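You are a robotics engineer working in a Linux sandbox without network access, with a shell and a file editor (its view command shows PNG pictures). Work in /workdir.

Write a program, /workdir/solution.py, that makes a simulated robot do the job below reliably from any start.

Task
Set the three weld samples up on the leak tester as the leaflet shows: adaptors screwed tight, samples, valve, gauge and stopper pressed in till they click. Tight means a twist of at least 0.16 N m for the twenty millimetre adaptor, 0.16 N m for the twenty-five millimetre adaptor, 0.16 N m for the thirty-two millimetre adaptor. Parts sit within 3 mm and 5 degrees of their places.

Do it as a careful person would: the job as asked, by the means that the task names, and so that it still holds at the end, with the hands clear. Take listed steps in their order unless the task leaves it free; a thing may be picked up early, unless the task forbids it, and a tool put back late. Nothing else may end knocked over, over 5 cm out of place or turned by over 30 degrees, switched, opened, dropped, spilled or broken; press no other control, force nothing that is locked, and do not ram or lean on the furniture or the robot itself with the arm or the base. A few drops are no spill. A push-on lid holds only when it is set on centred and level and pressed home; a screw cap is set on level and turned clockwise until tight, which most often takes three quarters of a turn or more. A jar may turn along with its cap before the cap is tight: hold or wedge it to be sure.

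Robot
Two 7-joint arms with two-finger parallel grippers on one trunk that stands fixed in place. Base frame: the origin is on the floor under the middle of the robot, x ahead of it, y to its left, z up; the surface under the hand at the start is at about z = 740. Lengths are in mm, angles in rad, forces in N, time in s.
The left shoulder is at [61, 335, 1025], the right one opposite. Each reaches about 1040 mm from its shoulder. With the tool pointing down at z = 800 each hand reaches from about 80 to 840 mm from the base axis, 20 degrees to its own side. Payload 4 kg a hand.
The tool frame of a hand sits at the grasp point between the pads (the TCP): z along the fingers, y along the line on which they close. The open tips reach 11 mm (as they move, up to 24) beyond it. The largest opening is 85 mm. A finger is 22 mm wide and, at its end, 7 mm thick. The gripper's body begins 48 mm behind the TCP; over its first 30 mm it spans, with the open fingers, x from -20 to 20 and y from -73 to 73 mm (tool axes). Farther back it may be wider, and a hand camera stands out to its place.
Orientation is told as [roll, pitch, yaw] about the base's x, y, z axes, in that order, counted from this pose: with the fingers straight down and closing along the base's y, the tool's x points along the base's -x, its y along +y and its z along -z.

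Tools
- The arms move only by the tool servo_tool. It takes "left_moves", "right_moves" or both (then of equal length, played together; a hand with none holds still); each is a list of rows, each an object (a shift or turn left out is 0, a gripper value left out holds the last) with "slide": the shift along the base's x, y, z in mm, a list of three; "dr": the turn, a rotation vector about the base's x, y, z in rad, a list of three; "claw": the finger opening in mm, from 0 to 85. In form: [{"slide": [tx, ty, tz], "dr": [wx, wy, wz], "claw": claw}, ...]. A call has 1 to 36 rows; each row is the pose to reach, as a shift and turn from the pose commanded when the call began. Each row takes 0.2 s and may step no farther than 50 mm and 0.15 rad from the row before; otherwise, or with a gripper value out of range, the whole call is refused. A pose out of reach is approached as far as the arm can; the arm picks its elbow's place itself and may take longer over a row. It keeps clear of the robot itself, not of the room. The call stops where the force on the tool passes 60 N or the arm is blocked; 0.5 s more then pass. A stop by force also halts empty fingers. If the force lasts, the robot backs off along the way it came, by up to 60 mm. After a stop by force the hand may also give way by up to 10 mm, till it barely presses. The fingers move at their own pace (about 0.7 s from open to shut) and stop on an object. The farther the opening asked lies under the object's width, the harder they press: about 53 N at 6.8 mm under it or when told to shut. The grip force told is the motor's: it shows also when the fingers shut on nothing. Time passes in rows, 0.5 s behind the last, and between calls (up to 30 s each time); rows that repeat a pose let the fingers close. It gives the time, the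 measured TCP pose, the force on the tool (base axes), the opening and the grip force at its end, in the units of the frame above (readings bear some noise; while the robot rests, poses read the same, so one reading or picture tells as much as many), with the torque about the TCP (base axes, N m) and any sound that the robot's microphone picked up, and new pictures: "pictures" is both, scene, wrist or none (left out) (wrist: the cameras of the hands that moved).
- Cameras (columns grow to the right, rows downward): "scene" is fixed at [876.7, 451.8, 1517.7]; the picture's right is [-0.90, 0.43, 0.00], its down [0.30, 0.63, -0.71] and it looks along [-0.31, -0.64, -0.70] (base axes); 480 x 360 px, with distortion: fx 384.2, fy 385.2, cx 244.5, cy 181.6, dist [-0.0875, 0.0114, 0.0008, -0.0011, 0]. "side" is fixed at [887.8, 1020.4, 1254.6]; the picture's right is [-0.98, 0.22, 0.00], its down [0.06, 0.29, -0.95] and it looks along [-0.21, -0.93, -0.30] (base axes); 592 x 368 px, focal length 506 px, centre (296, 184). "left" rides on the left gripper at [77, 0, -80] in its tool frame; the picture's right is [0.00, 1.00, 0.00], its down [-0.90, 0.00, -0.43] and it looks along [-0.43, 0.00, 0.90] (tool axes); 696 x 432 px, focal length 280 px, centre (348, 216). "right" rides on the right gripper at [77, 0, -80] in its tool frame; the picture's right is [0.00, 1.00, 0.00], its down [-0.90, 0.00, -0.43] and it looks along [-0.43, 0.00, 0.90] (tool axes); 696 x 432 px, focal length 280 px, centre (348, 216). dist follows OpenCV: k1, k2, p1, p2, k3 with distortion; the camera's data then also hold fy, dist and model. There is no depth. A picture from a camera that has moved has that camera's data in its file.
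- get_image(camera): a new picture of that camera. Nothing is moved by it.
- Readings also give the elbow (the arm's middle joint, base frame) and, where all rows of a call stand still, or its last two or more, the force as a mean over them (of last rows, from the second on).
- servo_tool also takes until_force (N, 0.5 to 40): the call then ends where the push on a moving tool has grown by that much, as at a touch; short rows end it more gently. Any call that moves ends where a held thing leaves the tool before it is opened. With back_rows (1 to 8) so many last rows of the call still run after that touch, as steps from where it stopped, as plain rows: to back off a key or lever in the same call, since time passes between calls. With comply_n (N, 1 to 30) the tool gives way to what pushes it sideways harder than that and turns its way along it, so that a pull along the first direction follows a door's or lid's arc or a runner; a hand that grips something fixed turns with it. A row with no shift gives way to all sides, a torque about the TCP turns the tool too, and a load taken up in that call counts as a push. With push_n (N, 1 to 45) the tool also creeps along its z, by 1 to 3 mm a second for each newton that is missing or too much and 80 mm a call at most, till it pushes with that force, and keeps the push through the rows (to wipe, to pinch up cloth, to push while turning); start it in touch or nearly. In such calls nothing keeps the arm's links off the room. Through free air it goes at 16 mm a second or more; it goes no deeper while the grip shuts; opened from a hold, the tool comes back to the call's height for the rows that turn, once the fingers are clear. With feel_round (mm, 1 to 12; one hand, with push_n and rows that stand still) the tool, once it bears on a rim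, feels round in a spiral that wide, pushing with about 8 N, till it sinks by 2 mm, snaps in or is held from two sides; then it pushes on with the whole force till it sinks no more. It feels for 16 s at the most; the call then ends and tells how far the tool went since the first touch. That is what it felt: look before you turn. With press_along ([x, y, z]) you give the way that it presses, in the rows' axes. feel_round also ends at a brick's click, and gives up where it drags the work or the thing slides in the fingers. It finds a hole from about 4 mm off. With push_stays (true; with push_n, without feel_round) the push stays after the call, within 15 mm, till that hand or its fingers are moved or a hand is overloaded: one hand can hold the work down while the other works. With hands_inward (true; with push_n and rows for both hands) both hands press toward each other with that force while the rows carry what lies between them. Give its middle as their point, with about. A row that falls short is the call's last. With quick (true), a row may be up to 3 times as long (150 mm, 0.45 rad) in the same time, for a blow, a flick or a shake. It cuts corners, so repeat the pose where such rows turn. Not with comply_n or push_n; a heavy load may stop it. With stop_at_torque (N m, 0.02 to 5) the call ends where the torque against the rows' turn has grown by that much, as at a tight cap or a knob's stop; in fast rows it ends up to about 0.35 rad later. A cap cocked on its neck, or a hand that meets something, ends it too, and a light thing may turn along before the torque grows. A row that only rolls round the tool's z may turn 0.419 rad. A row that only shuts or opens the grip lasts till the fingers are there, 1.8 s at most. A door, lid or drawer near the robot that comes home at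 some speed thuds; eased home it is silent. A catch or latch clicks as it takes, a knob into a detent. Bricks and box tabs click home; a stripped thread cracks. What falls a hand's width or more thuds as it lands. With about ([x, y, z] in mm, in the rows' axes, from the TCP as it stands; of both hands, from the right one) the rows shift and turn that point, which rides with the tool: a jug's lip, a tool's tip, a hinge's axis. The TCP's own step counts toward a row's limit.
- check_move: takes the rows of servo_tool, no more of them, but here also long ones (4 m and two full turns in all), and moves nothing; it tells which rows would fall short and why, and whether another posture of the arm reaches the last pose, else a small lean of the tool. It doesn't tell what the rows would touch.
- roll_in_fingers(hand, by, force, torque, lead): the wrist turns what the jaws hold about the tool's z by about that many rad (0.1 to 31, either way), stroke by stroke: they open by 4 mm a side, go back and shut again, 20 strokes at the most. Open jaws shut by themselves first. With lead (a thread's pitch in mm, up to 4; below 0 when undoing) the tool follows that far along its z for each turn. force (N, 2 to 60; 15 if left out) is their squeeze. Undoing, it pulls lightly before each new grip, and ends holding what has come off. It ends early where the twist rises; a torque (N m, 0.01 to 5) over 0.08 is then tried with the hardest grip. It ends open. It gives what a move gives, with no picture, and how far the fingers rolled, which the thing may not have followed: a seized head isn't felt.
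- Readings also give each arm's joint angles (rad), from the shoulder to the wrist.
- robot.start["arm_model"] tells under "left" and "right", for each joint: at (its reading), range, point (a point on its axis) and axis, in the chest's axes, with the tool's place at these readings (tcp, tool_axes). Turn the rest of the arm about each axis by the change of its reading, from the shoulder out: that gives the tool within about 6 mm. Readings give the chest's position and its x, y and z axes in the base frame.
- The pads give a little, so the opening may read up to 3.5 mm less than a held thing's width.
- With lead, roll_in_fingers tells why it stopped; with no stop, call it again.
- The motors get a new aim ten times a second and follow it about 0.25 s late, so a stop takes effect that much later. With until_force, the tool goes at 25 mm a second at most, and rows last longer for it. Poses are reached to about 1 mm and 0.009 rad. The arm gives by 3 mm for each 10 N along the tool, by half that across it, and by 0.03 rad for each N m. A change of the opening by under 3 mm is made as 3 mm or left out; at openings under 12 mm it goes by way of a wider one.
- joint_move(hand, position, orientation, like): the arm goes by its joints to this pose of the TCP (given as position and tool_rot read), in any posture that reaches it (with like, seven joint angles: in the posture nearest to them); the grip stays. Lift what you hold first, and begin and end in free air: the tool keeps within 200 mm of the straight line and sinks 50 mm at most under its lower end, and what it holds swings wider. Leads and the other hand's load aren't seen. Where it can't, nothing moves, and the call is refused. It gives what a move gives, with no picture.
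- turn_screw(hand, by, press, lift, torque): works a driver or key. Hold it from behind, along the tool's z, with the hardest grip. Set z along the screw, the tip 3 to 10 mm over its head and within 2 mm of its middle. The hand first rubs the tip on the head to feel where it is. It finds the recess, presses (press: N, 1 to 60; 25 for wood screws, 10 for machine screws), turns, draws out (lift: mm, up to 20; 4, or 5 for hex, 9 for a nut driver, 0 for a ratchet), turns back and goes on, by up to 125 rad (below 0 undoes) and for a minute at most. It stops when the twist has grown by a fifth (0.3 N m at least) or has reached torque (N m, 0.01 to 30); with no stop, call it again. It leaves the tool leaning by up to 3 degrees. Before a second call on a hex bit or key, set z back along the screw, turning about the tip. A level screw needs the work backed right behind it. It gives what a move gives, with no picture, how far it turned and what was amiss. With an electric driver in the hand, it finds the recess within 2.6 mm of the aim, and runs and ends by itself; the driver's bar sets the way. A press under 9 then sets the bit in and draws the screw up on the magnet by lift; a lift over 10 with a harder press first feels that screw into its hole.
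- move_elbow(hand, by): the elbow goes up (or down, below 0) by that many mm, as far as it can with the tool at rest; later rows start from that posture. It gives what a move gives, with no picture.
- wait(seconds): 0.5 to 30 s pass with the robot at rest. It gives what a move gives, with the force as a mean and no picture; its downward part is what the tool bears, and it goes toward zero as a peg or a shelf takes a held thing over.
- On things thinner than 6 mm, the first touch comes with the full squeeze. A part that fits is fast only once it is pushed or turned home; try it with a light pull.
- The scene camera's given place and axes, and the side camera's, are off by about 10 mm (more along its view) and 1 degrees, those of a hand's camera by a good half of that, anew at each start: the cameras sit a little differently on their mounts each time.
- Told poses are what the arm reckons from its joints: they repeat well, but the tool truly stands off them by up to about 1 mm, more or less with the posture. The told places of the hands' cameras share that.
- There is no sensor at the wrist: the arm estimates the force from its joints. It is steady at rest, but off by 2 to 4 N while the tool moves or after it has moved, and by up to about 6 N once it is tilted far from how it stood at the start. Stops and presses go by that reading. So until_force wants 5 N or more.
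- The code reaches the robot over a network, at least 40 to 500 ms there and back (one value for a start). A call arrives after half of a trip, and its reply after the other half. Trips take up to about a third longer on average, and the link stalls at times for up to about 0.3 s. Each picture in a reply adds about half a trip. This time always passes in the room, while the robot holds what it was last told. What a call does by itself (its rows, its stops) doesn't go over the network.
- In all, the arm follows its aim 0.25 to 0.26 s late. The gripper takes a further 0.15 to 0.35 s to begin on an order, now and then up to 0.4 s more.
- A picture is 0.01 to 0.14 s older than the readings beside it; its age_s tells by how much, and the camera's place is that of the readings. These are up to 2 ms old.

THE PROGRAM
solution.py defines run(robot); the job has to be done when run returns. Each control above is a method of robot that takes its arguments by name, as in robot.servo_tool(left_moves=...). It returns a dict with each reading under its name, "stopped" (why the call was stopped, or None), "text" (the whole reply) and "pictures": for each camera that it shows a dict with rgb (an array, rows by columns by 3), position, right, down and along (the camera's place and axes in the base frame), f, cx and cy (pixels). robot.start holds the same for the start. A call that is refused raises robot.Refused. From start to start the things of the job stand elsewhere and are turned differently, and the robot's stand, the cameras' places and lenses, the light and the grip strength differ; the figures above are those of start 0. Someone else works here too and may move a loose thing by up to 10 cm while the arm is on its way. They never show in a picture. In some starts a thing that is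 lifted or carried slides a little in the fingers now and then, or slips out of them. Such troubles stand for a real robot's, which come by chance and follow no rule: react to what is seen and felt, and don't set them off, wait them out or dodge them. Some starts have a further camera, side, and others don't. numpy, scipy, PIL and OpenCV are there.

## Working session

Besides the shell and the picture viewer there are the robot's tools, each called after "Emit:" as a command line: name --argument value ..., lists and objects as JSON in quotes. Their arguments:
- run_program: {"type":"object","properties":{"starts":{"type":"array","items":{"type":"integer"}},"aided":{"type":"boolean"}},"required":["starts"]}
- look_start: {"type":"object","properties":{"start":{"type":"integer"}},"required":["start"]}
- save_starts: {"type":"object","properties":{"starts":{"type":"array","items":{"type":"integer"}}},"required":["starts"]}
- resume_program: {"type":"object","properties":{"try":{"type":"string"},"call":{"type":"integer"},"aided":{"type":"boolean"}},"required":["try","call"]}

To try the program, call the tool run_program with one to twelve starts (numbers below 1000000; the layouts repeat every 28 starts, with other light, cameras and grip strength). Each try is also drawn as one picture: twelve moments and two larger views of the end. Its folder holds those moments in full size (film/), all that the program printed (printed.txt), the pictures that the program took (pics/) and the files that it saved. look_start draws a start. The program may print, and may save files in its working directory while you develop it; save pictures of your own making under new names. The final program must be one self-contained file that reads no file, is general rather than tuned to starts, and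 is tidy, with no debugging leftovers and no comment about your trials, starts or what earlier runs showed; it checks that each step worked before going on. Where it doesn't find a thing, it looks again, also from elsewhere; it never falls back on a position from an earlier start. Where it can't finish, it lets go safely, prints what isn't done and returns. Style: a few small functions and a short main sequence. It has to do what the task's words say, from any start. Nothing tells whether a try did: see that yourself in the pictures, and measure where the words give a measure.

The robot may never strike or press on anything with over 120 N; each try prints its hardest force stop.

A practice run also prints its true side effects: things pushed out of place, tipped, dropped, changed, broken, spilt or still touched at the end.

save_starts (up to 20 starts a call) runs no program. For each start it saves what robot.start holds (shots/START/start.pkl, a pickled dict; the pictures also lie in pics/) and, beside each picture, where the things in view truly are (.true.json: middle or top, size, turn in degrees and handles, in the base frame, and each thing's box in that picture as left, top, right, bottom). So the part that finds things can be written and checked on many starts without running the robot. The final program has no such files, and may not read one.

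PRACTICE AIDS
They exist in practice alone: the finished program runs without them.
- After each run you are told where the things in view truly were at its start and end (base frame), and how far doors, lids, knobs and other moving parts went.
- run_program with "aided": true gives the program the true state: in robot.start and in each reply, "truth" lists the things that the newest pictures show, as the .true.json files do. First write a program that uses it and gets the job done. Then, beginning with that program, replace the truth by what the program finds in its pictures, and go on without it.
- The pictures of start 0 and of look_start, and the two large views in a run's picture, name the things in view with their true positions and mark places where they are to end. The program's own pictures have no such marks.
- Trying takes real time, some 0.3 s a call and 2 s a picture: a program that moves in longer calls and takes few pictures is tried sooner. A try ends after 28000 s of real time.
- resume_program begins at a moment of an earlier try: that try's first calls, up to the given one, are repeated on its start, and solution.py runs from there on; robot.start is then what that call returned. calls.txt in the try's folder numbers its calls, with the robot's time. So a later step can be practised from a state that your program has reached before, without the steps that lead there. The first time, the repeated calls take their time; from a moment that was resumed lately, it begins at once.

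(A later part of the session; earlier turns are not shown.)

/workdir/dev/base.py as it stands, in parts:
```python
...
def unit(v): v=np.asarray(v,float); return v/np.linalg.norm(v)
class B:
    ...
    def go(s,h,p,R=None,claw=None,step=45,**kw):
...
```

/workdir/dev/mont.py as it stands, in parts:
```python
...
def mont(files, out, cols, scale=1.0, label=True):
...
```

View /workdir/dev/m.png

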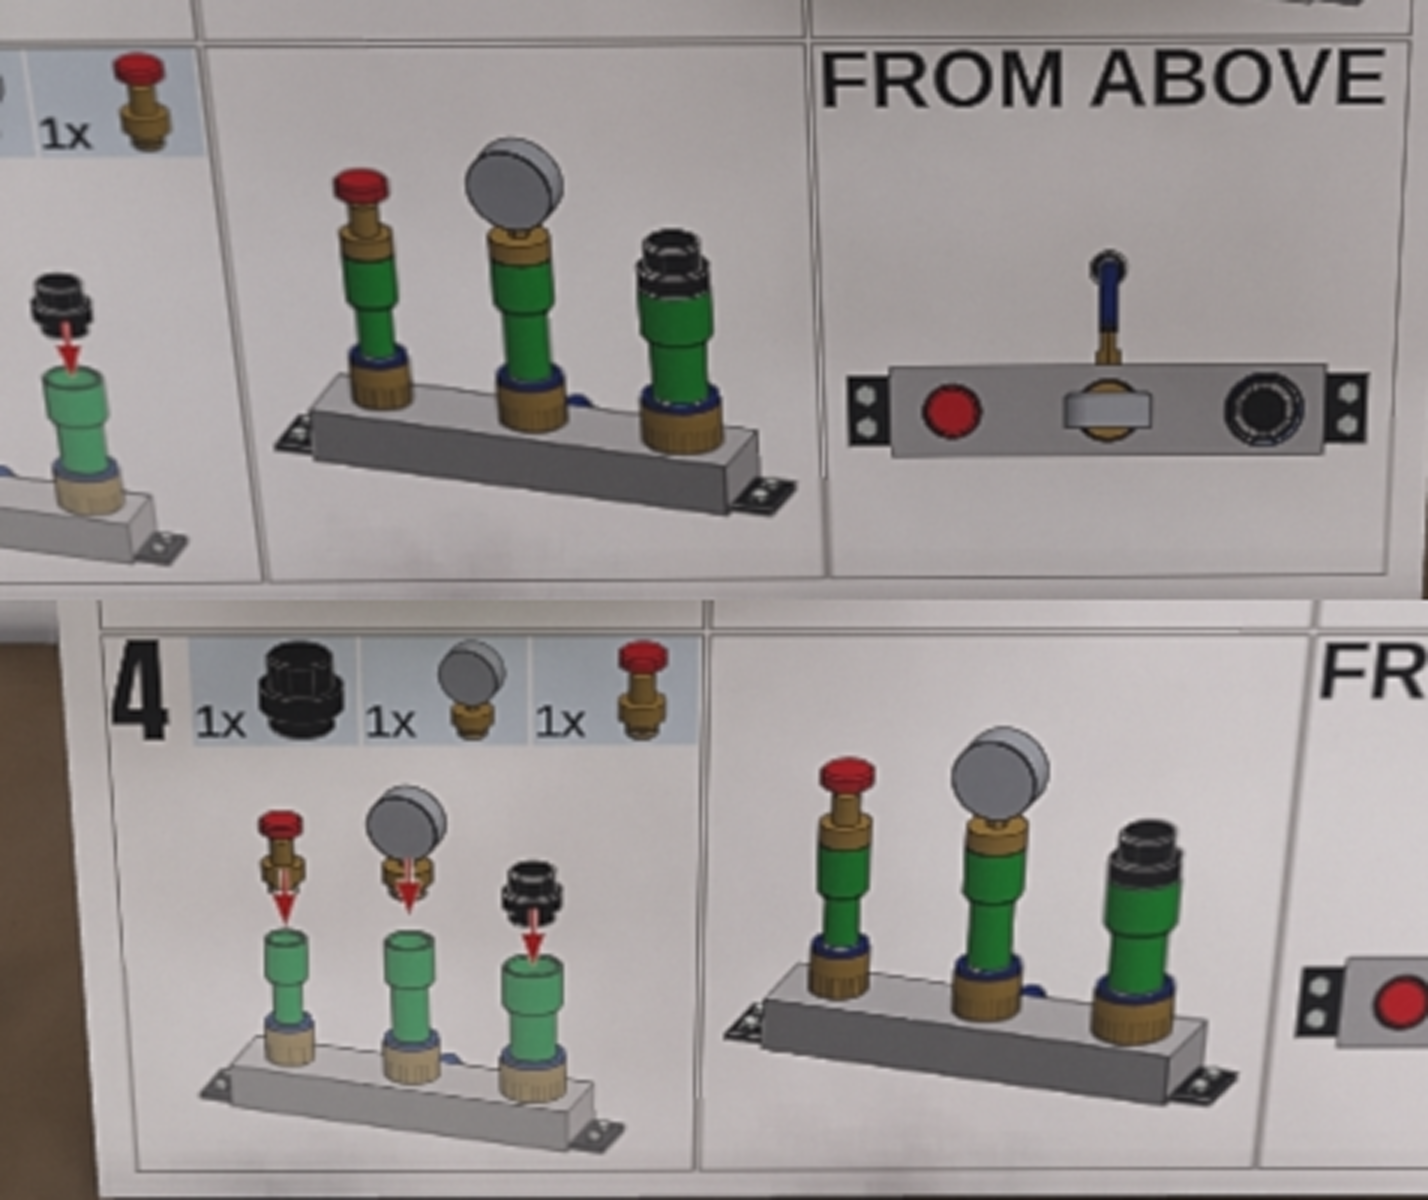

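View /workdir/runs/003_start2/film.png

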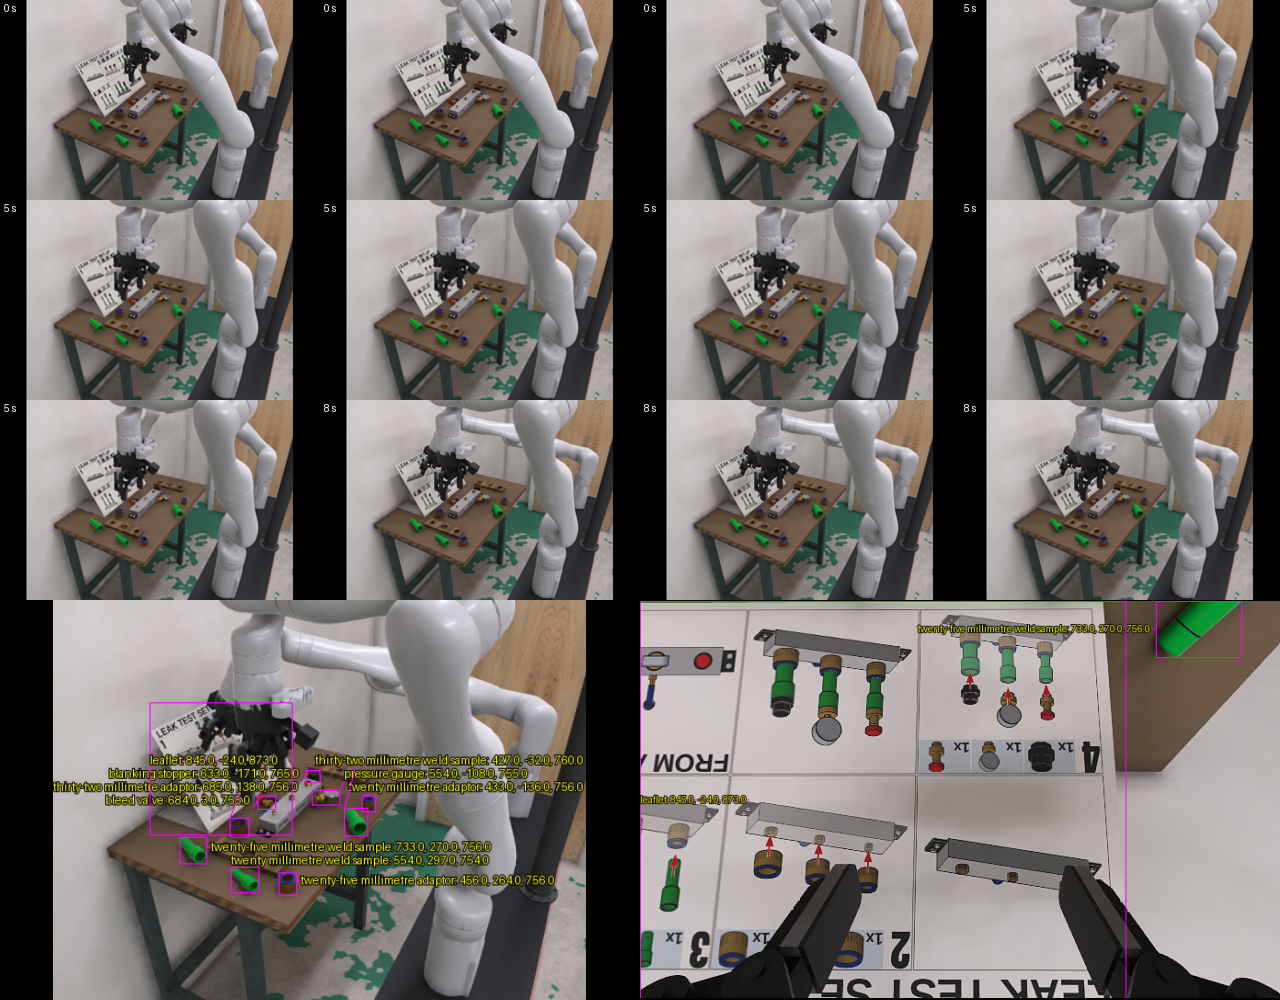

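```bash
cd /workdir; python3 - <<'E'
import json,glob,pickle
import numpy as np
from scipy.spatial.transform import Rotation as Rot
np.set_printoptions(precision=2,suppress=True)
R0=np.diag([-1.,1,-1])
for i in range(28):
    s=pickle.load(open(f'shots/{i}/start.pkl','rb'))
    o=f'{i} '
    for h in ['left','right']:
        c=s['pictures'][h]; R=Rot.from_euler('xyz',s[h+'_tool_rot']).as_matrix()@R0
        o+=f"{(R.T@(np.array(c['position'])-s[h+'_position'])).round(0)} {R.T@c['along']} {c['f']} {c['rgb'].shape[:2]} {c.get('dist','')} | "
    c=s['pictures']['scene']
    print(o,c['f'],c['rgb'].shape[:2],c.get('model'), s['arm_model']['left']['point'][0], np.round(s['left_joint angles'],1), np.round(s['right_joint angles'],1))
E
```

```text
0 [ 76.   0. -79.] [-0.43 -0.    0.9 ] 280.2 (432, 696)  | [ 77.   1. -79.] [-0.43 -0.    0.9 ] 280.2 (432, 696)  |  384.2 (360, 480) radial [60.0, 330.0, -128.4] [ 0.2  0.6 -0.5  1.2  0.3  1.4  2.5] [-1.   0.5 -1.6  1.6  0.5  1.6  2.6]
1 [ 77.  -0. -79.] [-0.43  0.    0.9 ] 280.2 (432, 696)  | [ 77.  -1. -79.] [-0.43  0.    0.9 ] 280.2 (432, 696)  |  391.2 (360, 480) radial [60.0, 330.0, -128.4] [-0.   0.3 -0.7  1.4  0.2  1.5  2.5] [-0.8  0.7 -1.5  1.6  0.7  1.5  2.3]
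2 [ 78.  -0. -79.] [-0.43 -0.    0.9 ] 280.2 (432, 696)  | [ 76.  -1. -80.] [-0.43 -0.    0.9 ] 280.2 (432, 696)  |  443.6 (360, 480) radial [60.0, 330.0, -128.4] [-0.4  0.6 -1.2  1.4  0.5  1.5  2.4] [-0.2  0.5 -0.9  1.4  0.4  1.4  2.5]
3 [ 77.   1. -79.] [-0.43  0.    0.9 ] 280.2 (432, 696)  | [ 78.   0. -79.] [-0.43 -0.    0.9 ] 280.2 (432, 696)  |  414.2 (360, 480) radial [60.0, 330.0, -128.4] [-0.1  0.2 -0.5  1.5  0.1  1.5  2.7] [ 0.1  0.4 -0.6  1.4  0.2  1.4  2.4]
4 [ 77.   0. -79.] [-0.43 -0.    0.9 ] 280.2 (432, 696)  | [ 76.   0. -77.] [-0.43 -0.    0.9 ] 280.2 (432, 696)  |  388.5 (360, 480) radial [60.0, 330.0, -128.4] [ 0.   0.4 -0.7  1.4  0.2  1.5  2.5] [-0.6  0.6 -1.3  1.5  0.6  1.5  2.4]
5 [ 76.  -0. -79.] [-0.43  0.    0.9 ] 280.2 (432, 696)  | [ 77.   0. -79.] [-0.43  0.    0.9 ] 280.2 (432, 696)  |  408.6 (360, 480) radial [60.0, 330.0, -128.4] [-0.5  0.4 -1.3  1.5  0.4  1.5  2.4] [-0.4  0.3 -1.   1.5  0.2  1.5  2.5]
6 [ 77.  -1. -79.] [-0.43  0.    0.9 ] 280.2 (432, 696)  | [ 76.  -0. -79.] [-0.43  0.    0.9 ] 280.2 (432, 696)  |  428.3 (360, 480) radial [60.0, 330.0, -128.4] [-0.4  0.5 -1.1  1.4  0.5  1.5  2.5] [-0.4  0.3 -1.1  1.5  0.3  1.5  2.5]
7 [ 77.  -1. -79.] [-0.43  0.    0.9 ] 280.2 (432, 696)  | [ 77.  -1. -79.] [-0.43  0.    0.9 ] 280.2 (432, 696)  |  424.7 (360, 480) radial [60.0, 330.0, -128.4] [-0.   0.5 -0.7  1.3  0.3  1.4  2.5] [-0.8  0.6 -1.5  1.6  0.6  1.5  2.5]
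8 [ 77.   1. -79.] [-0.43  0.    0.9 ] 280.2 (432, 696)  | [ 77.   1. -79.] [-0.43  0.    0.9 ] 280.2 (432, 696)  |  428.3 (360, 480) radial [60.0, 330.0, -128.4] [-0.5  0.3 -1.1  1.5  0.3  1.5  2.5] [-0.3  0.5 -0.9  1.4  0.4  1.5  2.6]
9 [ 77.   0. -79.] [-0.43 -0.    0.9 ] 280.2 (432, 696)  | [ 77.   0. -79.] [-0.43 -0.    0.9 ] 280.2 (432, 696)  |  368.9 (360, 480) radial [60.0, 330.0, -128.4] [-0.2  0.5  0.5  1.3 -0.2  1.4 -2.4] [ 0.9  0.5  0.   1.3 -0.   1.3  2.3]
10 [ 77.   0. -79.] [-0.43  0.    0.9 ] 280.2 (432, 696)  | [ 76.   0. -79.] [-0.43  0.    0.9 ] 280.2 (432, 696)  |  443.6 (360, 480) radial [60.0, 330.0, -128.4] [ 0.   0.2 -0.4  1.5  0.1  1.4  2.7] [ 0.1  0.4 -0.6  1.3  0.2  1.5  2.5]
11 [ 76.   0. -79.] [-0.43  0.    0.9 ] 280.2 (432, 696)  | [ 76.   0. -79.] [-0.43  0.    0.9 ] 280.2 (432, 696)  |  436.7 (360, 480) radial [60.0, 330.0, -128.4] [-0.5  0.4 -1.3  1.5  0.4  1.5  2.4] [-0.2  0.5 -0.7  1.4  0.3  1.4  2.6]
12 [ 77.   0. -79.] [-0.43 -0.    0.9 ] 280.2 (432, 696)  | [ 78.  -0. -79.] [-0.43 -0.    0.9 ] 280.2 (432, 696)  |  348.7 (360, 480) radial [60.0, 330.0, -128.4] [ 0.3  0.4 -0.4  1.3  0.1  1.5  2.5] [-0.8  0.7 -1.6  1.6  0.7  1.5  2.4]
13 [ 77.   0. -79.] [-0.43 -0.    0.9 ] 280.2 (432, 696)  | [ 78.   0. -79.] [-0.43 -0.    0.9 ] 280.2 (432, 696)  |  390.8 (360, 480) radial [60.0, 330.0, -128.4] [-0.1  0.4 -0.7  1.5  0.2  1.4  2.5] [-0.5  0.5 -1.2  1.4  0.5  1.5  2.5]
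14 [ 77.  -0. -79.] [-0.43  0.    0.9 ] 280.2 (432, 696)  | [ 77.  -0. -79.] [-0.43  0.    0.9 ] 280.2 (432, 696)  |  388.8 (360, 480) radial [60.0, 330.0, -128.4] [-0.3  0.4  0.5  1.3 -0.2  1.5 -2.3] [ 0.9  0.4  0.1  1.3 -0.   1.5  2.3]
15 [ 76.  -0. -79.] [-0.43 -0.    0.9 ] 280.2 (432, 696)  | [ 76.   0. -79.] [-0.43 -0.    0.9 ] 280.2 (432, 696)  |  443.6 (360, 480) radial [60.0, 330.0, -128.4] [ 0.2  0.4 -0.4  1.4  0.2  1.4  2.5] [-0.7  0.6 -1.4  1.5  0.6  1.5  2.4]
16 [ 77.   0. -79.] [-0.43 -0.    0.9 ] 280.2 (432, 696)  | [ 78.   0. -79.] [-0.43 -0.    0.9 ] 280.2 (432, 696)  |  388.8 (360, 480) radial [60.0, 330.0, -128.4] [-0.1  0.3  0.6  1.4 -0.2  1.5 -2.4] [ 0.9  0.4  0.1  1.2 -0.   1.5  2.3]
17 [ 78.  -0. -79.] [-0.43 -0.    0.9 ] 280.2 (432, 696)  | [ 78.  -0. -79.] [-0.43 -0.    0.9 ] 280.2 (432, 696)  |  372.6 (360, 480) radial [60.0, 330.0, -128.4] [ 0.   0.2  0.4  1.5 -0.1  1.5 -2.7] [ 0.8  0.7  0.   0.9 -0.   1.6  2.3]
18 [ 77.   0. -79.] [-0.43  0.    0.9 ] 280.2 (432, 696)  | [ 78.  -0. -79.] [-0.43  0.    0.9 ] 280.2 (432, 696)  |  425.9 (360, 480) radial [60.0, 330.0, -128.4] [-0.6  0.4 -1.3  1.5  0.4  1.5  2.4] [-0.5  0.6 -1.2  1.5  0.5  1.4  2.4]
19 [ 77.   0. -79.] [-0.43 -0.    0.9 ] 280.2 (432, 696)  | [ 78.  -0. -79.] [-0.43 -0.    0.9 ] 280.2 (432, 696)  |  437.5 (360, 480) radial [60.0, 330.0, -128.4] [-0.3  0.4  0.5  1.3 -0.2  1.5 -2.4] [ 0.9  0.4  0.1  1.3 -0.   1.4  2.3]
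20 [ 76.   0. -79.] [-0.43  0.    0.9 ] 280.2 (432, 696)  | [ 77.   0. -79.] [-0.43  0.    0.9 ] 280.2 (432, 696)  |  403.4 (360, 480) radial [60.0, 330.0, -128.4] [ 0.   0.6 -0.6  1.3  0.3  1.4  2.5] [-0.8  0.5 -1.4  1.5  0.5  1.6  2.5]
21 [ 77.   1. -79.] [-0.43 -0.    0.9 ] 280.2 (432, 696)  | [ 78.   0. -80.] [-0.43 -0.    0.9 ] 280.2 (432, 696)  |  403.7 (360, 480) radial [60.0, 330.0, -128.4] [-0.   0.2  0.5  1.5 -0.1  1.4 -2.6] [ 0.8  0.4  0.   1.3 -0.   1.5  2.3]
22 [ 77.   0. -79.] [-0.43 -0.    0.9 ] 280.2 (432, 696)  | [ 78.  -0. -79.] [-0.43 -0.    0.9 ] 280.2 (432, 696)  |  443.6 (360, 480) radial [60.0, 330.0, -128.4] [ 0.3  0.4 -0.3  1.3  0.1  1.4  2.5] [ 0.6  0.5  1.1  1.6 -0.5  1.4 -2.6]
23 [ 78.   0. -79.] [-0.43 -0.    0.9 ] 280.2 (432, 696)  | [ 77.  -0. -79.] [-0.43 -0.    0.9 ] 280.2 (432, 696)  |  443.6 (360, 480) radial [60.0, 330.0, -128.4] [-0.1  0.3 -0.6  1.5  0.2  1.4  2.6] [ 0.   0.3 -0.6  1.4  0.2  1.5  2.5]
24 [ 76.  -0. -79.] [-0.43  0.    0.9 ] 280.2 (432, 696)  | [ 76.   0. -80.] [-0.43  0.    0.9 ] 280.2 (432, 696)  |  443.6 (360, 480) radial [60.0, 330.0, -128.4] [-0.2  0.4  0.6  1.3 -0.2  1.5 -2.4] [ 1.   0.5  0.1  1.1 -0.1  1.5  2.3]
25 [ 77.  -0. -79.] [-0.43 -0.    0.9 ] 280.2 (432, 696)  | [ 76.   0. -79.] [-0.43  0.    0.9 ] 280.2 (432, 696)  |  396.2 (360, 480) radial [60.0, 330.0, -128.4] [-0.1  0.2 -0.7  1.5  0.2  1.5  2.6] [-0.4  0.6 -1.1  1.4  0.5  1.4  2.4]
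26 [ 77.   0. -79.] [-0.43  0.    0.9 ] 280.2 (432, 696)  | [ 77.   1. -79.] [-0.43 -0.    0.9 ] 280.2 (432, 696)  |  438.0 (360, 480) radial [60.0, 330.0, -128.4] [-0.5  0.6 -1.2  1.5  0.5  1.4  2.4] [-0.3  0.5 -0.9  1.4  0.4  1.4  2.6]
27 [ 77.  -0. -79.] [-0.43  0.    0.9 ] 280.2 (432, 696)  | [ 76.  -1. -79.] [-0.43  0.    0.9 ] 280.2 (432, 696)  |  443.6 (360, 480) radial [60.0, 330.0, -128.4] [-0.3  0.3  0.4  1.7 -0.1  1.2 -2.4] [ 0.8  0.6 -0.   0.9  0.   1.6  2.3]
```

```bash
cd /workdir; df -h . | tail -1; cat >> dev/base.py <<'E'
class Log:
    """dev proxy: records every call"""
    def __init__(s,robot):
        s._r=robot; s.start=robot.start; s.Refused=robot.Refused; s._f=open('log.pkl','wb'); s._n=0
        s._put('start',{},robot.start)
    def _put(s,name,kw,r):
        r=dict(r)
        if 'pictures' in r:
            r['pictures']={k:{**{a:b for a,b in c.items() if a!='rgb'},'png':cv2.imencode('.png',np.asarray(c['rgb'])[...,::-1])[1]} for k,c in r['pictures'].items()}
        pickle.dump((name,kw,r),s._f); s._f.flush()
    def __getattr__(s,name):
        f=getattr(s._r,name)
        def call(**kw):
            r=f(**kw); s._put(name,kw,r); return r
        return call
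SHORT={'twenty millimetre adaptor':'a20','twenty-five millimetre adaptor':'a25','thirty-two millimetre adaptor':'a32','twenty millimetre weld sample':'s20','twenty-five millimetre weld sample':'s25','thirty-two millimetre weld sample':'s32','bleed valve':'val','pressure gauge':'gau','blanking stopper':'sto','leaflet':'leaf'}
def truth(r): return {SHORT[t['name']]:t for t in r.get('truth',[])}
def toolR(yaw,pitch=0,roll=0): return Rot.from_euler('xyz',[roll,pitch,yaw]).as_matrix()@R0
def load(path):
    out=[]
    with open(path,'rb') as f:
        while True:
            try: e=pickle.load(f)
            except EOFError: break
            for c in e[2].get('pictures',{}).values(): c['rgb']=cv2.imdecode(c.pop('png'),1)[...,::-1].copy()
            out.append(e)
    return out
E
cat dev/base.py > solution.py; cat >> solution.py <<'E'
def run(robot):
    robot=Log(robot); b=B(robot); T=truth(robot.start)
    b.go('left',[400,450,1100])
    def shot(p,R):
        b.go('right',p,R)
        b.last=robot.servo_tool(right_moves=[{}],pictures='wrist')
        print(np.round(p),b.last['right_position'],b.last['right_joint angles'])
    for yaw in [0,0.8,1.6,2.4,3.1]:
        shot([470,-20,960],toolR(yaw))
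    for yaw in [2.4,1.6,0]:
        shot([500,-20,860],toolR(yaw))
    shot([450,-20,860],toolR(0,-0.6))
    shot([450,-20,830],toolR(0,-0.9))
    shot([450,-20,900],toolR(0,0.4))
    shot([450,-20,900],toolR(0,0,0.6))
    shot([450,-20,900],toolR(0,0,-0.6))
    for n in ['gau','val','a32','a25','a20','sto','s20']:
        c=np.array(T[n]['centre'])
        shot(c+[0,0,110],toolR(0))
        shot(c+[0,0,65],toolR(0))
        if n not in('sto','s20'):
            shot(c+[-25,0,60],toolR(0,-0.6))
        b.go('right',c+[0,0,120],toolR(0))
    b.go('right',[450,-100,1000],toolR(0))
    b.go('left',[450,100,1000],toolR(0))
    for g in [85,60,40,20,0]:
        b.last=robot.servo_tool(right_moves=[{'claw':g}]*3,left_moves=[{'claw':g}]*3,pictures='wrist')
        print(g,b.last['right_finger_gap'])
E
```

```text
/dev/vda        252G  1.5G   80G   2% /
```

Emit:
run_program --starts '[6]' --aided true

```text
start 6: the program ran to its end; ended at 115 s after 79 calls; force stops 0; side effects: none; picture: runs/004_start6/film.png
truly, at the start (base frame, mm): twenty millimetre adaptor middle [386.0, 94.0, 756.0], turned -20.0 degrees; twenty millimetre weld sample middle [585.0, 43.0, 754.0], turned 82.0 degrees; bleed valve middle [343.0, -45.0, 755.0], turned 40.0 degrees; twenty-five millimetre adaptor middle [471.0, 26.0, 756.0], turned 96.0 degrees; twenty-five millimetre weld sample middle [576.0, 176.0, 756.0], turned 74.0 degrees; pressure gauge middle [429.0, -94.0, 755.0], turned -25.0 degrees; thirty-two millimetre adaptor middle [368.0, -181.0, 756.0], turned -94.0 degrees; thirty-two millimetre weld sample middle [611.0, 290.0, 760.0], turned -4.0 degrees; blanking stopper middle [597.0, -65.0, 760.0], turned 154.0 degrees; leaflet middle [740.0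, -7.0, 873.0], turned -89.0 degrees
truly, at the end (base frame, mm): twenty millimetre adaptor middle [386.0, 94.0, 756.0], turned -20.0 degrees; twenty millimetre weld sample middle [585.0, 43.0, 754.0], turned 82.0 degrees; bleed valve middle [343.0, -45.0, 755.0], turned 40.0 degrees; twenty-five millimetre adaptor middle [471.0, 26.0, 756.0], turned 96.0 degrees; twenty-five millimetre weld sample middle [576.0, 176.0, 756.0], turned 74.0 degrees; pressure gauge middle [429.0, -94.0, 755.0], turned -25.0 degrees; thirty-two millimetre adaptor middle [368.0, -181.0, 756.0], turned -94.0 degrees; thirty-two millimetre weld sample middle [611.0, 290.0, 760.0], turned -4.0 degrees; blanking stopper middle [597.0, -65.0, 760.0], turned 154.0 degrees; leaflet middle [740.0, -7.0, 873.0], turned -89.0 degrees
-20.3, 959.5] [0.115, 1.356, -2.018, 1.374, 1.429, 2.044, 3.06]
[500 -20 860] [466.5, -20.6, 958.2] [0.113, 1.356, -2.014, 1.391, 1.433, 2.039, 3.058]
[500 -20 860] [467.8, -20.3, 946.8] [0.117, 1.389, -2.032, 1.408, 1.466, 2.049, 3.061]
[500 -20 860] [500.1, -20.0, 860.2] [0.026, 1.288, -1.576, 1.414, 1.295, 1.62, 1.695]
[450 -20 860] [450.6, -20.2, 859.9] [0.175, 1.119, -1.401, 2.039, 1.73, 1.569, 0.935]
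[450 -20 830] [449.5, -19.8, 829.9] [0.414, 1.185, -1.122, 2.183, 1.988, 1.751, 0.55]
[450 -20 900] [450.1, -19.8, 899.8] [0.073, 1.309, -1.585, 1.126, 0.951, 1.822, 1.854]
[450 -20 900] [449.8, -20.5, 900.4] [-0.414, 1.365, -1.752, 1.888, 1.281, 1.075, 1.639]
[450 -20 900] [450.2, -19.3, 899.5] [0.515, 1.134, -1.042, 1.037, 1.037, 1.974, 1.78]
[429. -94. 865.] [428.7, -94.1, 865.5] [-0.14, 0.935, -1.281, 1.778, 0.97, 1.222, 1.716]
[429. -94. 820.] [429.3, -94.1, 819.7] [-0.12, 1.007, -1.218, 1.82, 1.056, 1.143, 1.655]
[404. -94. 815.] [404.0, -94.3, 815.0] [0.265, 0.857, -0.988, 2.347, 1.791, 1.173, 0.576]
[343. -45. 865.] [342.2, -45.8, 864.8] [0.016, 0.909, -1.333, 1.904, 0.979, 1.185, 1.421]
[343. -45. 820.] [343.5, -45.1, 819.8] [0.052, 0.976, -1.244, 1.939, 1.065, 1.105, 1.372]
[318. -45. 815.] [318.1, -44.4, 815.4] [0.737, 0.747, -0.771, 2.325, 1.581, 1.073, 0.375]
[ 368. -181.  866.] [367.6, -180.6, 865.6] [-0.401, 0.822, -1.367, 2.08, 0.942, 1.096, 1.7]
[ 368. -181.  821.] [368.0, -181.3, 821.6] [-0.346, 0.88, -1.255, 2.142, 1.068, 0.993, 1.613]
[ 343. -181.  816.] [350.8, -180.7, 817.8] [-0.054, 0.747, -1.14, 2.529, 1.696, 0.977, 0.714]
[471.  26. 866.] [471.4, 26.2, 865.8] [0.162, 1.084, -1.255, 1.382, 1.026, 1.389, 1.726]
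[471.  26. 821.] [470.7, 26.1, 820.7] [0.168, 1.136, -1.203, 1.428, 1.072, 1.307, 1.693]
[446.  26. 816.] [446.3, 25.9, 815.8] [0.435, 0.953, -0.949, 1.946, 1.658, 1.192, 0.843]
[386.  94. 866.] [386.2, 93.5, 865.8] [0.351, 1.058, -1.234, 1.421, 1.0, 1.36, 1.518]
[386.  94. 821.] [386.3, 94.4, 820.7] [0.361, 1.112, -1.18, 1.463, 1.049, 1.278, 1.487]
[361.  94. 816.] [361.1, 93.4, 816.5] [0.721, 0.955, -0.902, 1.85, 1.517, 1.258, 0.747]
[597. -65. 870.] [597.3, -64.2, 869.7] [0.016, 1.127, -1.197, 1.133, 1.018, 1.454, 2.107]
[597. -65. 825.] [596.7, -65.2, 824.9] [0.002, 1.192, -1.187, 1.182, 1.065, 1.386, 2.077]
[585.  43. 864.] [584.8, 43.1, 863.6] [0.272, 1.199, -1.176, 0.892, 1.038, 1.522, 2.065]
[585.  43. 819.] [585.5, 42.8, 818.7] [0.262, 1.248, -1.141, 0.941, 1.058, 1.442, 2.042]
85 85.1
60 60.5
40 40.3
20 20.4
0 0.0
```

```bash
cd /workdir; cat > dev/t1.py <<'E'
import sys; sys.path.insert(0,'dev')
from base import *; from mont import mont
L=load('runs/004_start6/log.pkl')
ims=[]
for k,(n,kw,r) in enumerate(L):
    if 'right' in r.get('pictures',{}):
        c=r['pictures']['right']; R=Rot.from_euler('xyz',r['right_tool_rot']).as_matrix()@R0
        C=np.array([c['right'],c['down'],c['along']]).T
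        if len(ims)<14: print(k,r['right_position'],r['right_tool_rot'],(R.T@(np.array(c['position'])-r['right_position'])).round(2),Rot.from_matrix(R.T@C).as_rotvec().round(4), r['right_force'],[v for kk,v in r.items() if 'reach' in kk])
        im=c['rgb'][...,::-1].copy(); cv2.putText(im,str(k),(5,20),0,0.7,(0,255,255),2); ims.append(im)
mont(ims[7:19],'dev/m.png',3,0.9)
mont(ims[19:31],'dev/m2.png',3,0.9)
for k in (5,7,9,11,13): print([ (kk,v) for kk,v in L[k][2].items() if 'reach' in kk or 'allow' in kk])
E
python3 dev/t1.py
```

```text
0 [415.9, -196.4, 1097.4] [0.0, -0.002, 0.0] [ 76.44  -0.5  -79.05] [-0.3495 -0.3464  1.5421] [0.0, 0.0, 0.0] []
3 [470.1, -19.6, 960.0] [0.0, -0.002, 0.0] [ 76.24  -0.5  -79.25] [-0.3498 -0.3463  1.5426] [0.8, -1.4, -0.4] []
5 [469.8, -20.5, 960.0] [0.002, 0.0, 0.794] [ 76.94  -0.88 -79.1 ] [-0.3509 -0.3473  1.5406] [1.2, -1.0, 0.6] []
7 [469.3, -19.5, 959.3] [0.0, 0.0, 1.482] [ 77.54  -0.78 -79.2 ] [-0.3503 -0.3503  1.5414] [1.5, -0.6, 1.0] []
9 [468.6, -20.4, 959.6] [0.0, 0.0, 1.491] [ 77.3   -0.56 -78.9 ] [-0.3503 -0.3505  1.5418] [2.2, -0.7, 1.3] []
11 [467.1, -20.3, 959.5] [0.0, 0.0, 1.491] [ 77.39  -0.67 -79.1 ] [-0.3503 -0.3506  1.5416] [2.4, -0.5, 1.2] []
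13 [466.5, -20.6, 958.2] [-0.014, -0.002, 1.499] [ 77.26  -0.87 -79.45] [-0.3504 -0.3477  1.5415] [2.3, -0.2, 1.2] []
15 [467.8, -20.3, 946.8] [-0.014, -0.002, 1.508] [ 77.42  -0.78 -79.35] [-0.3503 -0.3483  1.5414] [0.3, -0.2, 0.6] []
17 [500.1, -20.0, 860.2] [0.0, -0.002, 0.0] [ 76.24  -0.5  -79.15] [-0.3498 -0.3474  1.5421] [0.9, -1.0, -0.2] []
19 [450.6, -20.2, 859.9] [0.007, -0.6, -0.005] [ 76.93  -0.29 -79.17] [-0.3501 -0.3473  1.5431] [1.5, -0.7, -2.3] []
21 [449.5, -19.8, 829.9] [-0.002, -0.899, 0.002] [ 77.12  -0.34 -78.83] [-0.3496 -0.3484  1.5438] [1.9, -1.7, -3.2] []
23 [450.1, -19.8, 899.8] [0.0, 0.401, 0.002] [ 76.06  -0.72 -79.74] [-0.3486 -0.347   1.542 ] [0.5, 1.0, 0.9] []
25 [449.8, -20.5, 900.4] [0.6, -0.003, -0.004] [ 76.32  -0.75 -79.67] [-0.3488 -0.3463  1.5416] [0.3, 0.0, -0.6] []
27 [450.2, -19.3, 899.5] [-0.595, 0.002, -0.005] [ 76.25  -0.31 -79.18] [-0.3509 -0.3485  1.5417] [0.7, -1.1, 0.2] []
[("right joints allow a turn about the tool's z of", [6.283, -0.524])]
[("right joints allow a turn about the tool's z of", [6.283, 0.0])]
[("right joints allow a turn about the tool's z of", [6.283, 0.0])]
[("right joints allow a turn about the tool's z of", [6.283, 0.0])]
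[("right joints allow a turn about the tool's z of", [6.283, 0.0])]
```

View /workdir/dev/m.png

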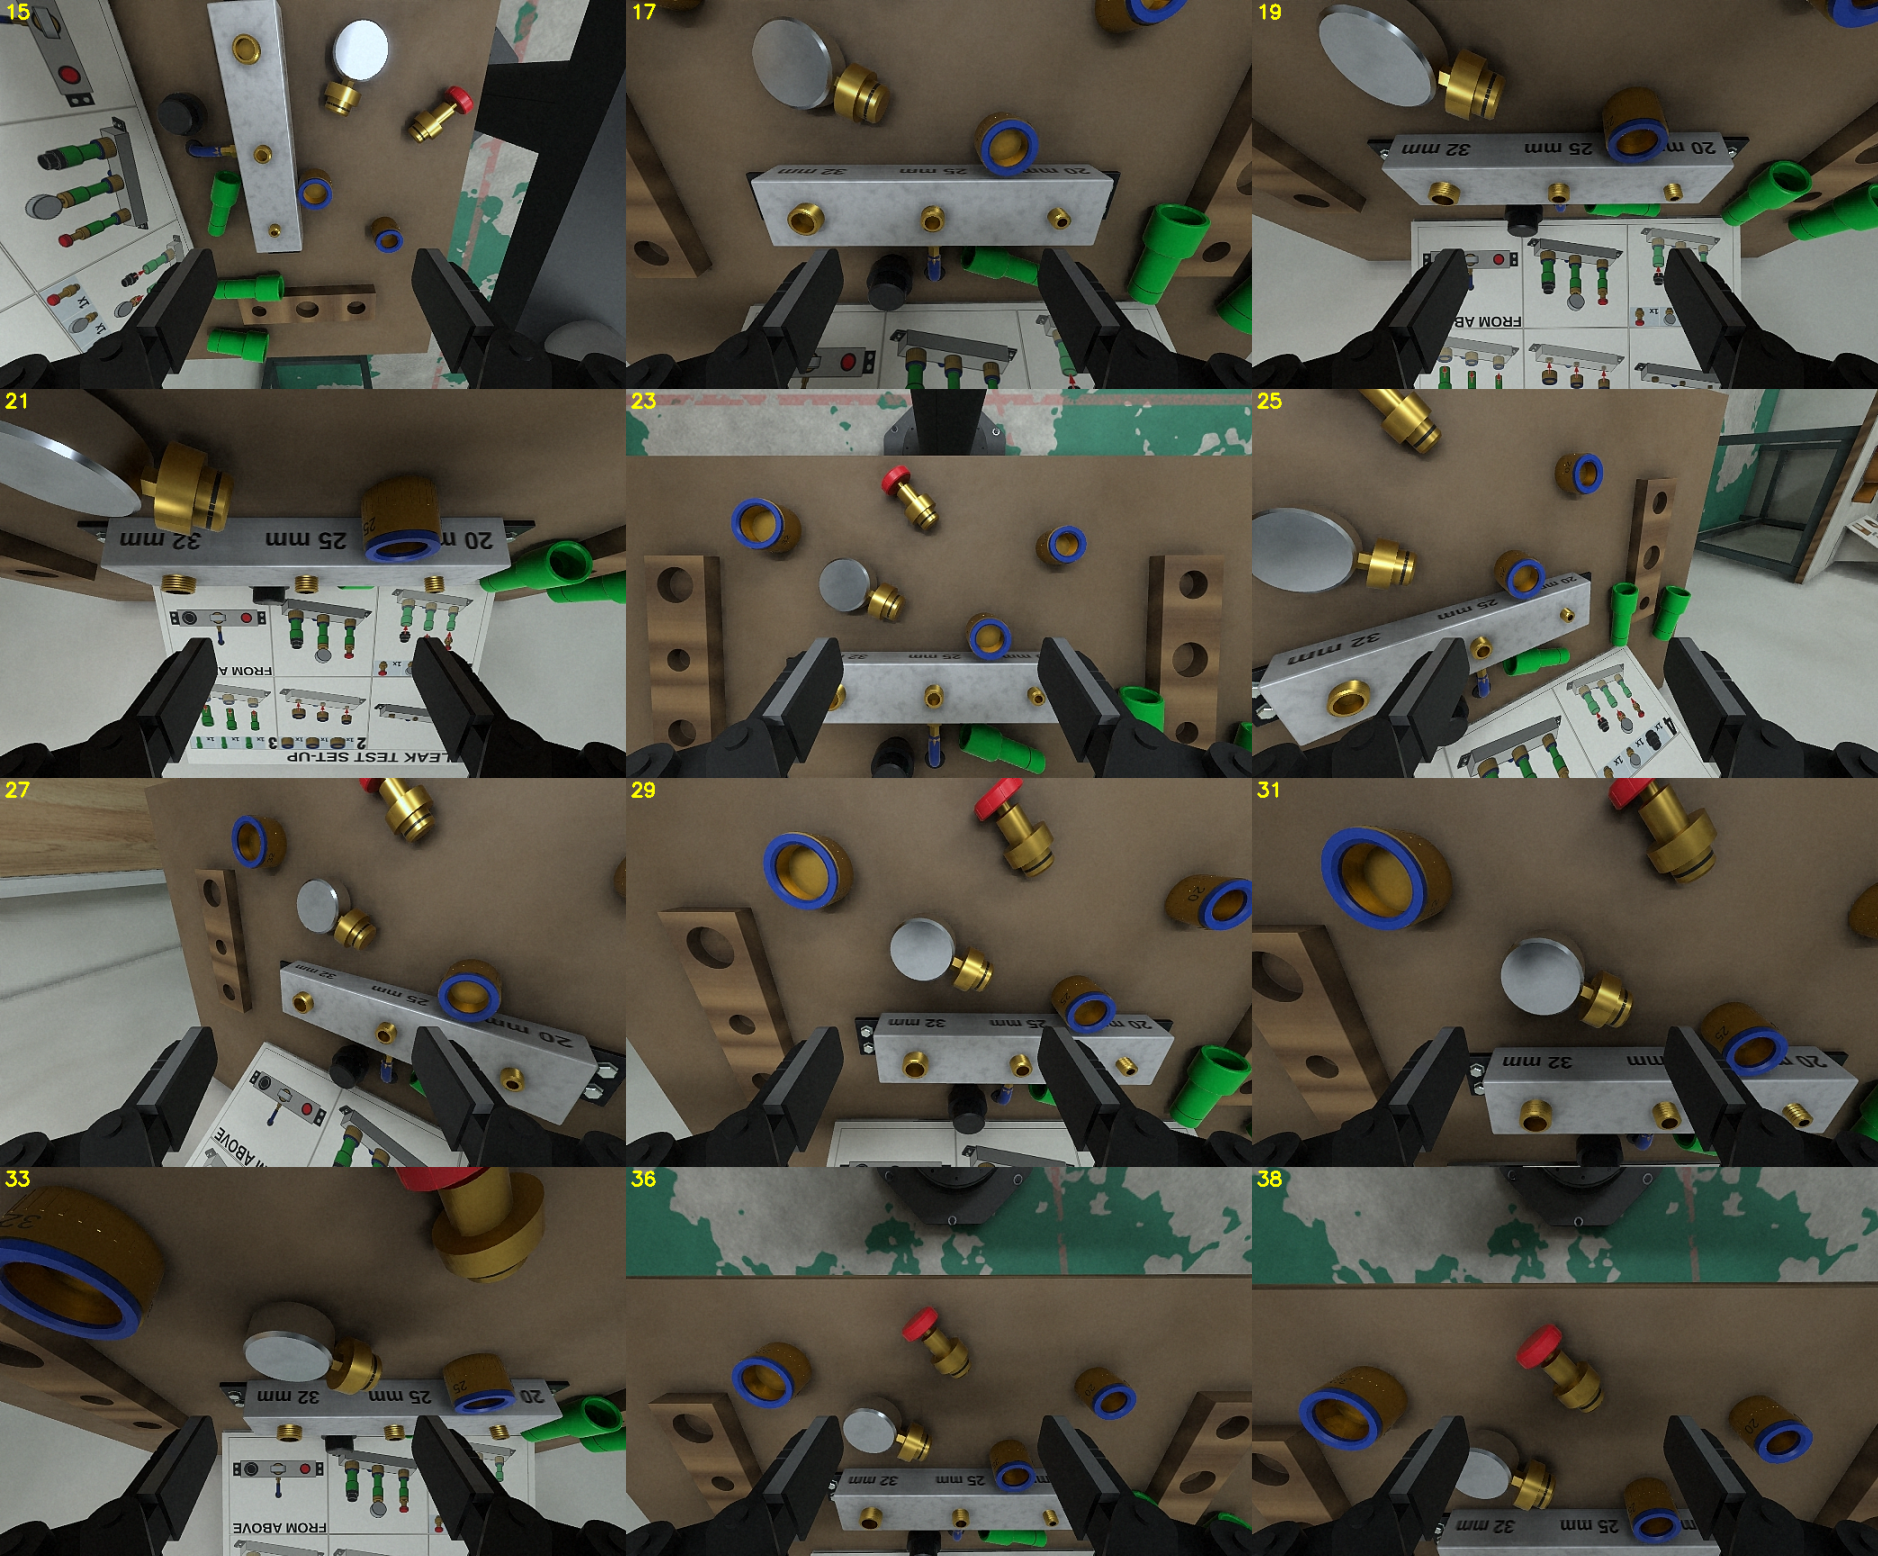

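```bash
cd /workdir; cat > dev/ba.py <<'E'
import sys; sys.path.insert(0,'dev')
from base import *
from scipy.optimize import least_squares
np.set_printoptions(precision=3,suppress=True,linewidth=150)
CN=Rot.from_matrix(np.array([[0,1,0],[-0.9024,0,-0.4309],[-0.4309,0,0.9024]]).T).as_matrix()
def views(L,h='right'):
    V=[]
    for k,(n,kw,r) in enumerate(L):
        if h in r.get('pictures',{}) and h+'_position' in r:
            c=r['pictures'][h]; R=Rot.from_euler('xyz',r[h+'_tool_rot']).as_matrix()@R0
            C=Rot.from_matrix(np.array([c['right'],c['down'],c['along']]).T).as_matrix()
            V.append(dict(k=k,rgb=c['rgb'],C=C,c=np.array(c['position']),R=R,p=np.array(r[h+'_position']),gap=r[h+'_finger_gap'],q=r[h+'_joint angles']))
    return V
def cam(v,x,src):
    C,c=(v['C'],v['c']) if src=='cam' else (v['R']@CN,v['p']+v['R']@[77,0,-79.3])
    return C@Rot.from_rotvec(x[3:6]).as_matrix(),c+C@x[:3]
if __name__=='__main__':
    L=load('runs/004_start6/log.pkl'); V=views(L)[1:-5]
    sift=cv2.SIFT_create(contrastThreshold=0.02)
    mask=np.full((432,696),255,np.uint8)
    cv2.fillPoly(mask,[np.array([[0,380],[110,360],[190,265],[250,265],[250,340],[200,432],[0,432]]),np.array([[696,380],[586,360],[506,265],[446,265],[446,340],[496,432],[696,432]])],0)
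    for v in V:
        kp,v['d']=sift.detectAndCompute(cv2.cvtColor(v['rgb'],cv2.COLOR_RGB2GRAY),mask); v['uv']=np.array([k.pt for k in kp])-0.25
    def rays(v,uv,x,src):
        C,c=cam(v,x,src); d=np.c_[(uv+0.5*OFF-[348,216])/(280.2*(1+x[6])),np.ones(len(uv))]; d/=np.linalg.norm(d,axis=1)[:,None]; return c,d@C.T
    def epi(a,b,ua,ub,x,src):
        ca,da=rays(a,ua,x,src); cb,db=rays(b,ub,x,src); t=unit(cb-ca)
        na=np.cross(t,da); nb=np.cross(t,db)
        return 280*(na*db).sum(1)/np.sqrt((na**2).sum(1)+(nb**2).sum(1))
    OFF=1
    P=[]
    bf=cv2.BFMatcher()
    for i,a in enumerate(V):
        for b in V[i+1:]:
            if np.linalg.norm(a['c']-b['c'])<25: continue
            m=[p[0] for p in bf.knnMatch(a['d'],b['d'],k=2) if p[0].distance<0.65*p[1].distance]
            if len(m)<8: continue
            ua=a['uv'][[k.queryIdx for k in m]]; ub=b['uv'][[k.trainIdx for k in m]]
            ok=abs(epi(a,b,ua,ub,np.zeros(7),'cam'))<12
            if ok.sum()>=8: P.append((a,b,ua[ok],ub[ok]))
    print(len(P),sum(len(p[2]) for p in P))
    for OFF in (0,1):
      for src in ('cam','tool'):
       for ff in (0,1):
        f=lambda x:np.concatenate([epi(*p,x*[1,1,1,1,1,1,ff],src) for p in P])
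        s=least_squares(f,np.zeros(7),loss='cauchy',f_scale=0.5,x_scale=[1,1,1,.003,.003,.003,.003])
        print(OFF,src,s.x[:3],np.degrees(s.x[3:6]),s.x[6].round(4),s.cost.round(1),np.median(abs(s.fun)).round(3))
E
time python3 dev/ba.py
```

```text
217 5152
0 cam [-0.034  0.442  7.514] [-0.176 -0.017  0.11 ] 0.0 474.2 0.187
0 cam [-0.034  0.358  7.273] [-0.191 -0.017  0.109] 0.0012 474.0 0.184
0 tool [-0.228  0.763  7.006] [-0.134  0.012  0.111] 0.0 505.6 0.233
0 tool [-0.235  0.515  6.317] [-0.179  0.013  0.107] 0.0033 503.9 0.228
1 cam [-0.112  0.386  7.513] [-0.103 -0.087  0.126] 0.0 470.2 0.178
1 cam [-0.112  0.329  7.355] [-0.114 -0.087  0.125] 0.0008 470.1 0.18
1 tool [-0.303  0.711  7.008] [-0.061 -0.059  0.129] 0.0 502.3 0.226
1 tool [-0.305  0.489  6.43 ] [-0.1   -0.059  0.125] 0.0029 501.1 0.223
real	0m15.619s
user	0m24.024s
sys	0m0.372s
```

```bash
cd /workdir; cat > dev/t2.py <<'E'
import sys; sys.path.insert(0,'dev')
from ba import *; from mont import mont
L=load('runs/004_start6/log.pkl'); V={v['k']:v for v in views(L)}
X=np.r_[-0.112,0.386,7.513,np.radians([-0.103,-0.087,0.126])]
def proj(v,P):
    C,c=cam(v,X,'cam'); q=(P-c)@C; return q[...,:2]/np.maximum(q[...,2:],1e-3)*280.2+[347.5,215.5]
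def ortho(v,o,eu,ev,ur,vr,s,grid=10):
    u,w=np.meshgrid(np.arange(ur[0],ur[1],1/s),np.arange(vr[0],vr[1],1/s))
    uv=proj(v,np.array(o)+u[...,None]*np.array(eu)+w[...,None]*np.array(ev)).astype(np.float32)
    im=cv2.remap(v['rgb'][...,::-1].copy(),uv[...,0],uv[...,1],cv2.INTER_CUBIC)
    im=(255*(im/255)**0.7).astype(np.uint8)
    for a in range(int(np.ceil(ur[0]/grid))*grid,int(ur[1]),grid):
        for b in range(int(np.ceil(vr[0]/grid))*grid,int(vr[1]),grid):
            cv2.circle(im,(int(round((a-ur[0])*s)),int(round((b-vr[0])*s))),1,(0,0,255),-1)
        if a%(2*grid)==0: cv2.putText(im,str(a),(int((a-ur[0])*s)-8,12),0,0.35,(0,255,255),1)
    for b in range(int(np.ceil(vr[0]/grid))*grid,int(vr[1]),grid): cv2.putText(im,str(b),(0,int((b-vr[0])*s)+4),0,0.35,(0,255,255),1)
    return im
def tri(obs):
    A=np.zeros((3,3));b=np.zeros(3)
    for k,u,w in obs:
        C,c=cam(V[k],X,'cam'); d=unit(C@[(u-347.5)/280.2,(w-215.5)/280.2,1]); M=np.eye(3)-np.outer(d,d); A+=M;b+=M@c
    return np.linalg.solve(A,b)
if __name__=='__main__':
    s=1/0.9
    print(tri([(17,(762-626)*s,246*s),(19,(1418-1252)*s,204*s),(29,(872-626)*s,(1083-778)*s)]))
    print(tri([(17,(1113-626)*s,180*s),(19,(1733-1252)*s,166*s),(29,(1174-626)*s,(1038-778)*s)]))
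    print(tri([(17,(752-626)*s,180*s),(19,(1383-1252)*s,166*s),(29,(873-626)*s,(1038-778)*s)]))
    ims=[v['rgb'][...,::-1] for v in list(V.values())[-5:]]+[v['rgb'][...,::-1] for v in views(L,'left')[-1:]]
    mont(ims,'dev/m.png',3,0.9)
E
python3 dev/t2.py
```

```text
[ 549.83  -155.885  772.202]
[493.723  98.682 773.189]
[ 495.006 -149.647  771.34 ]
```

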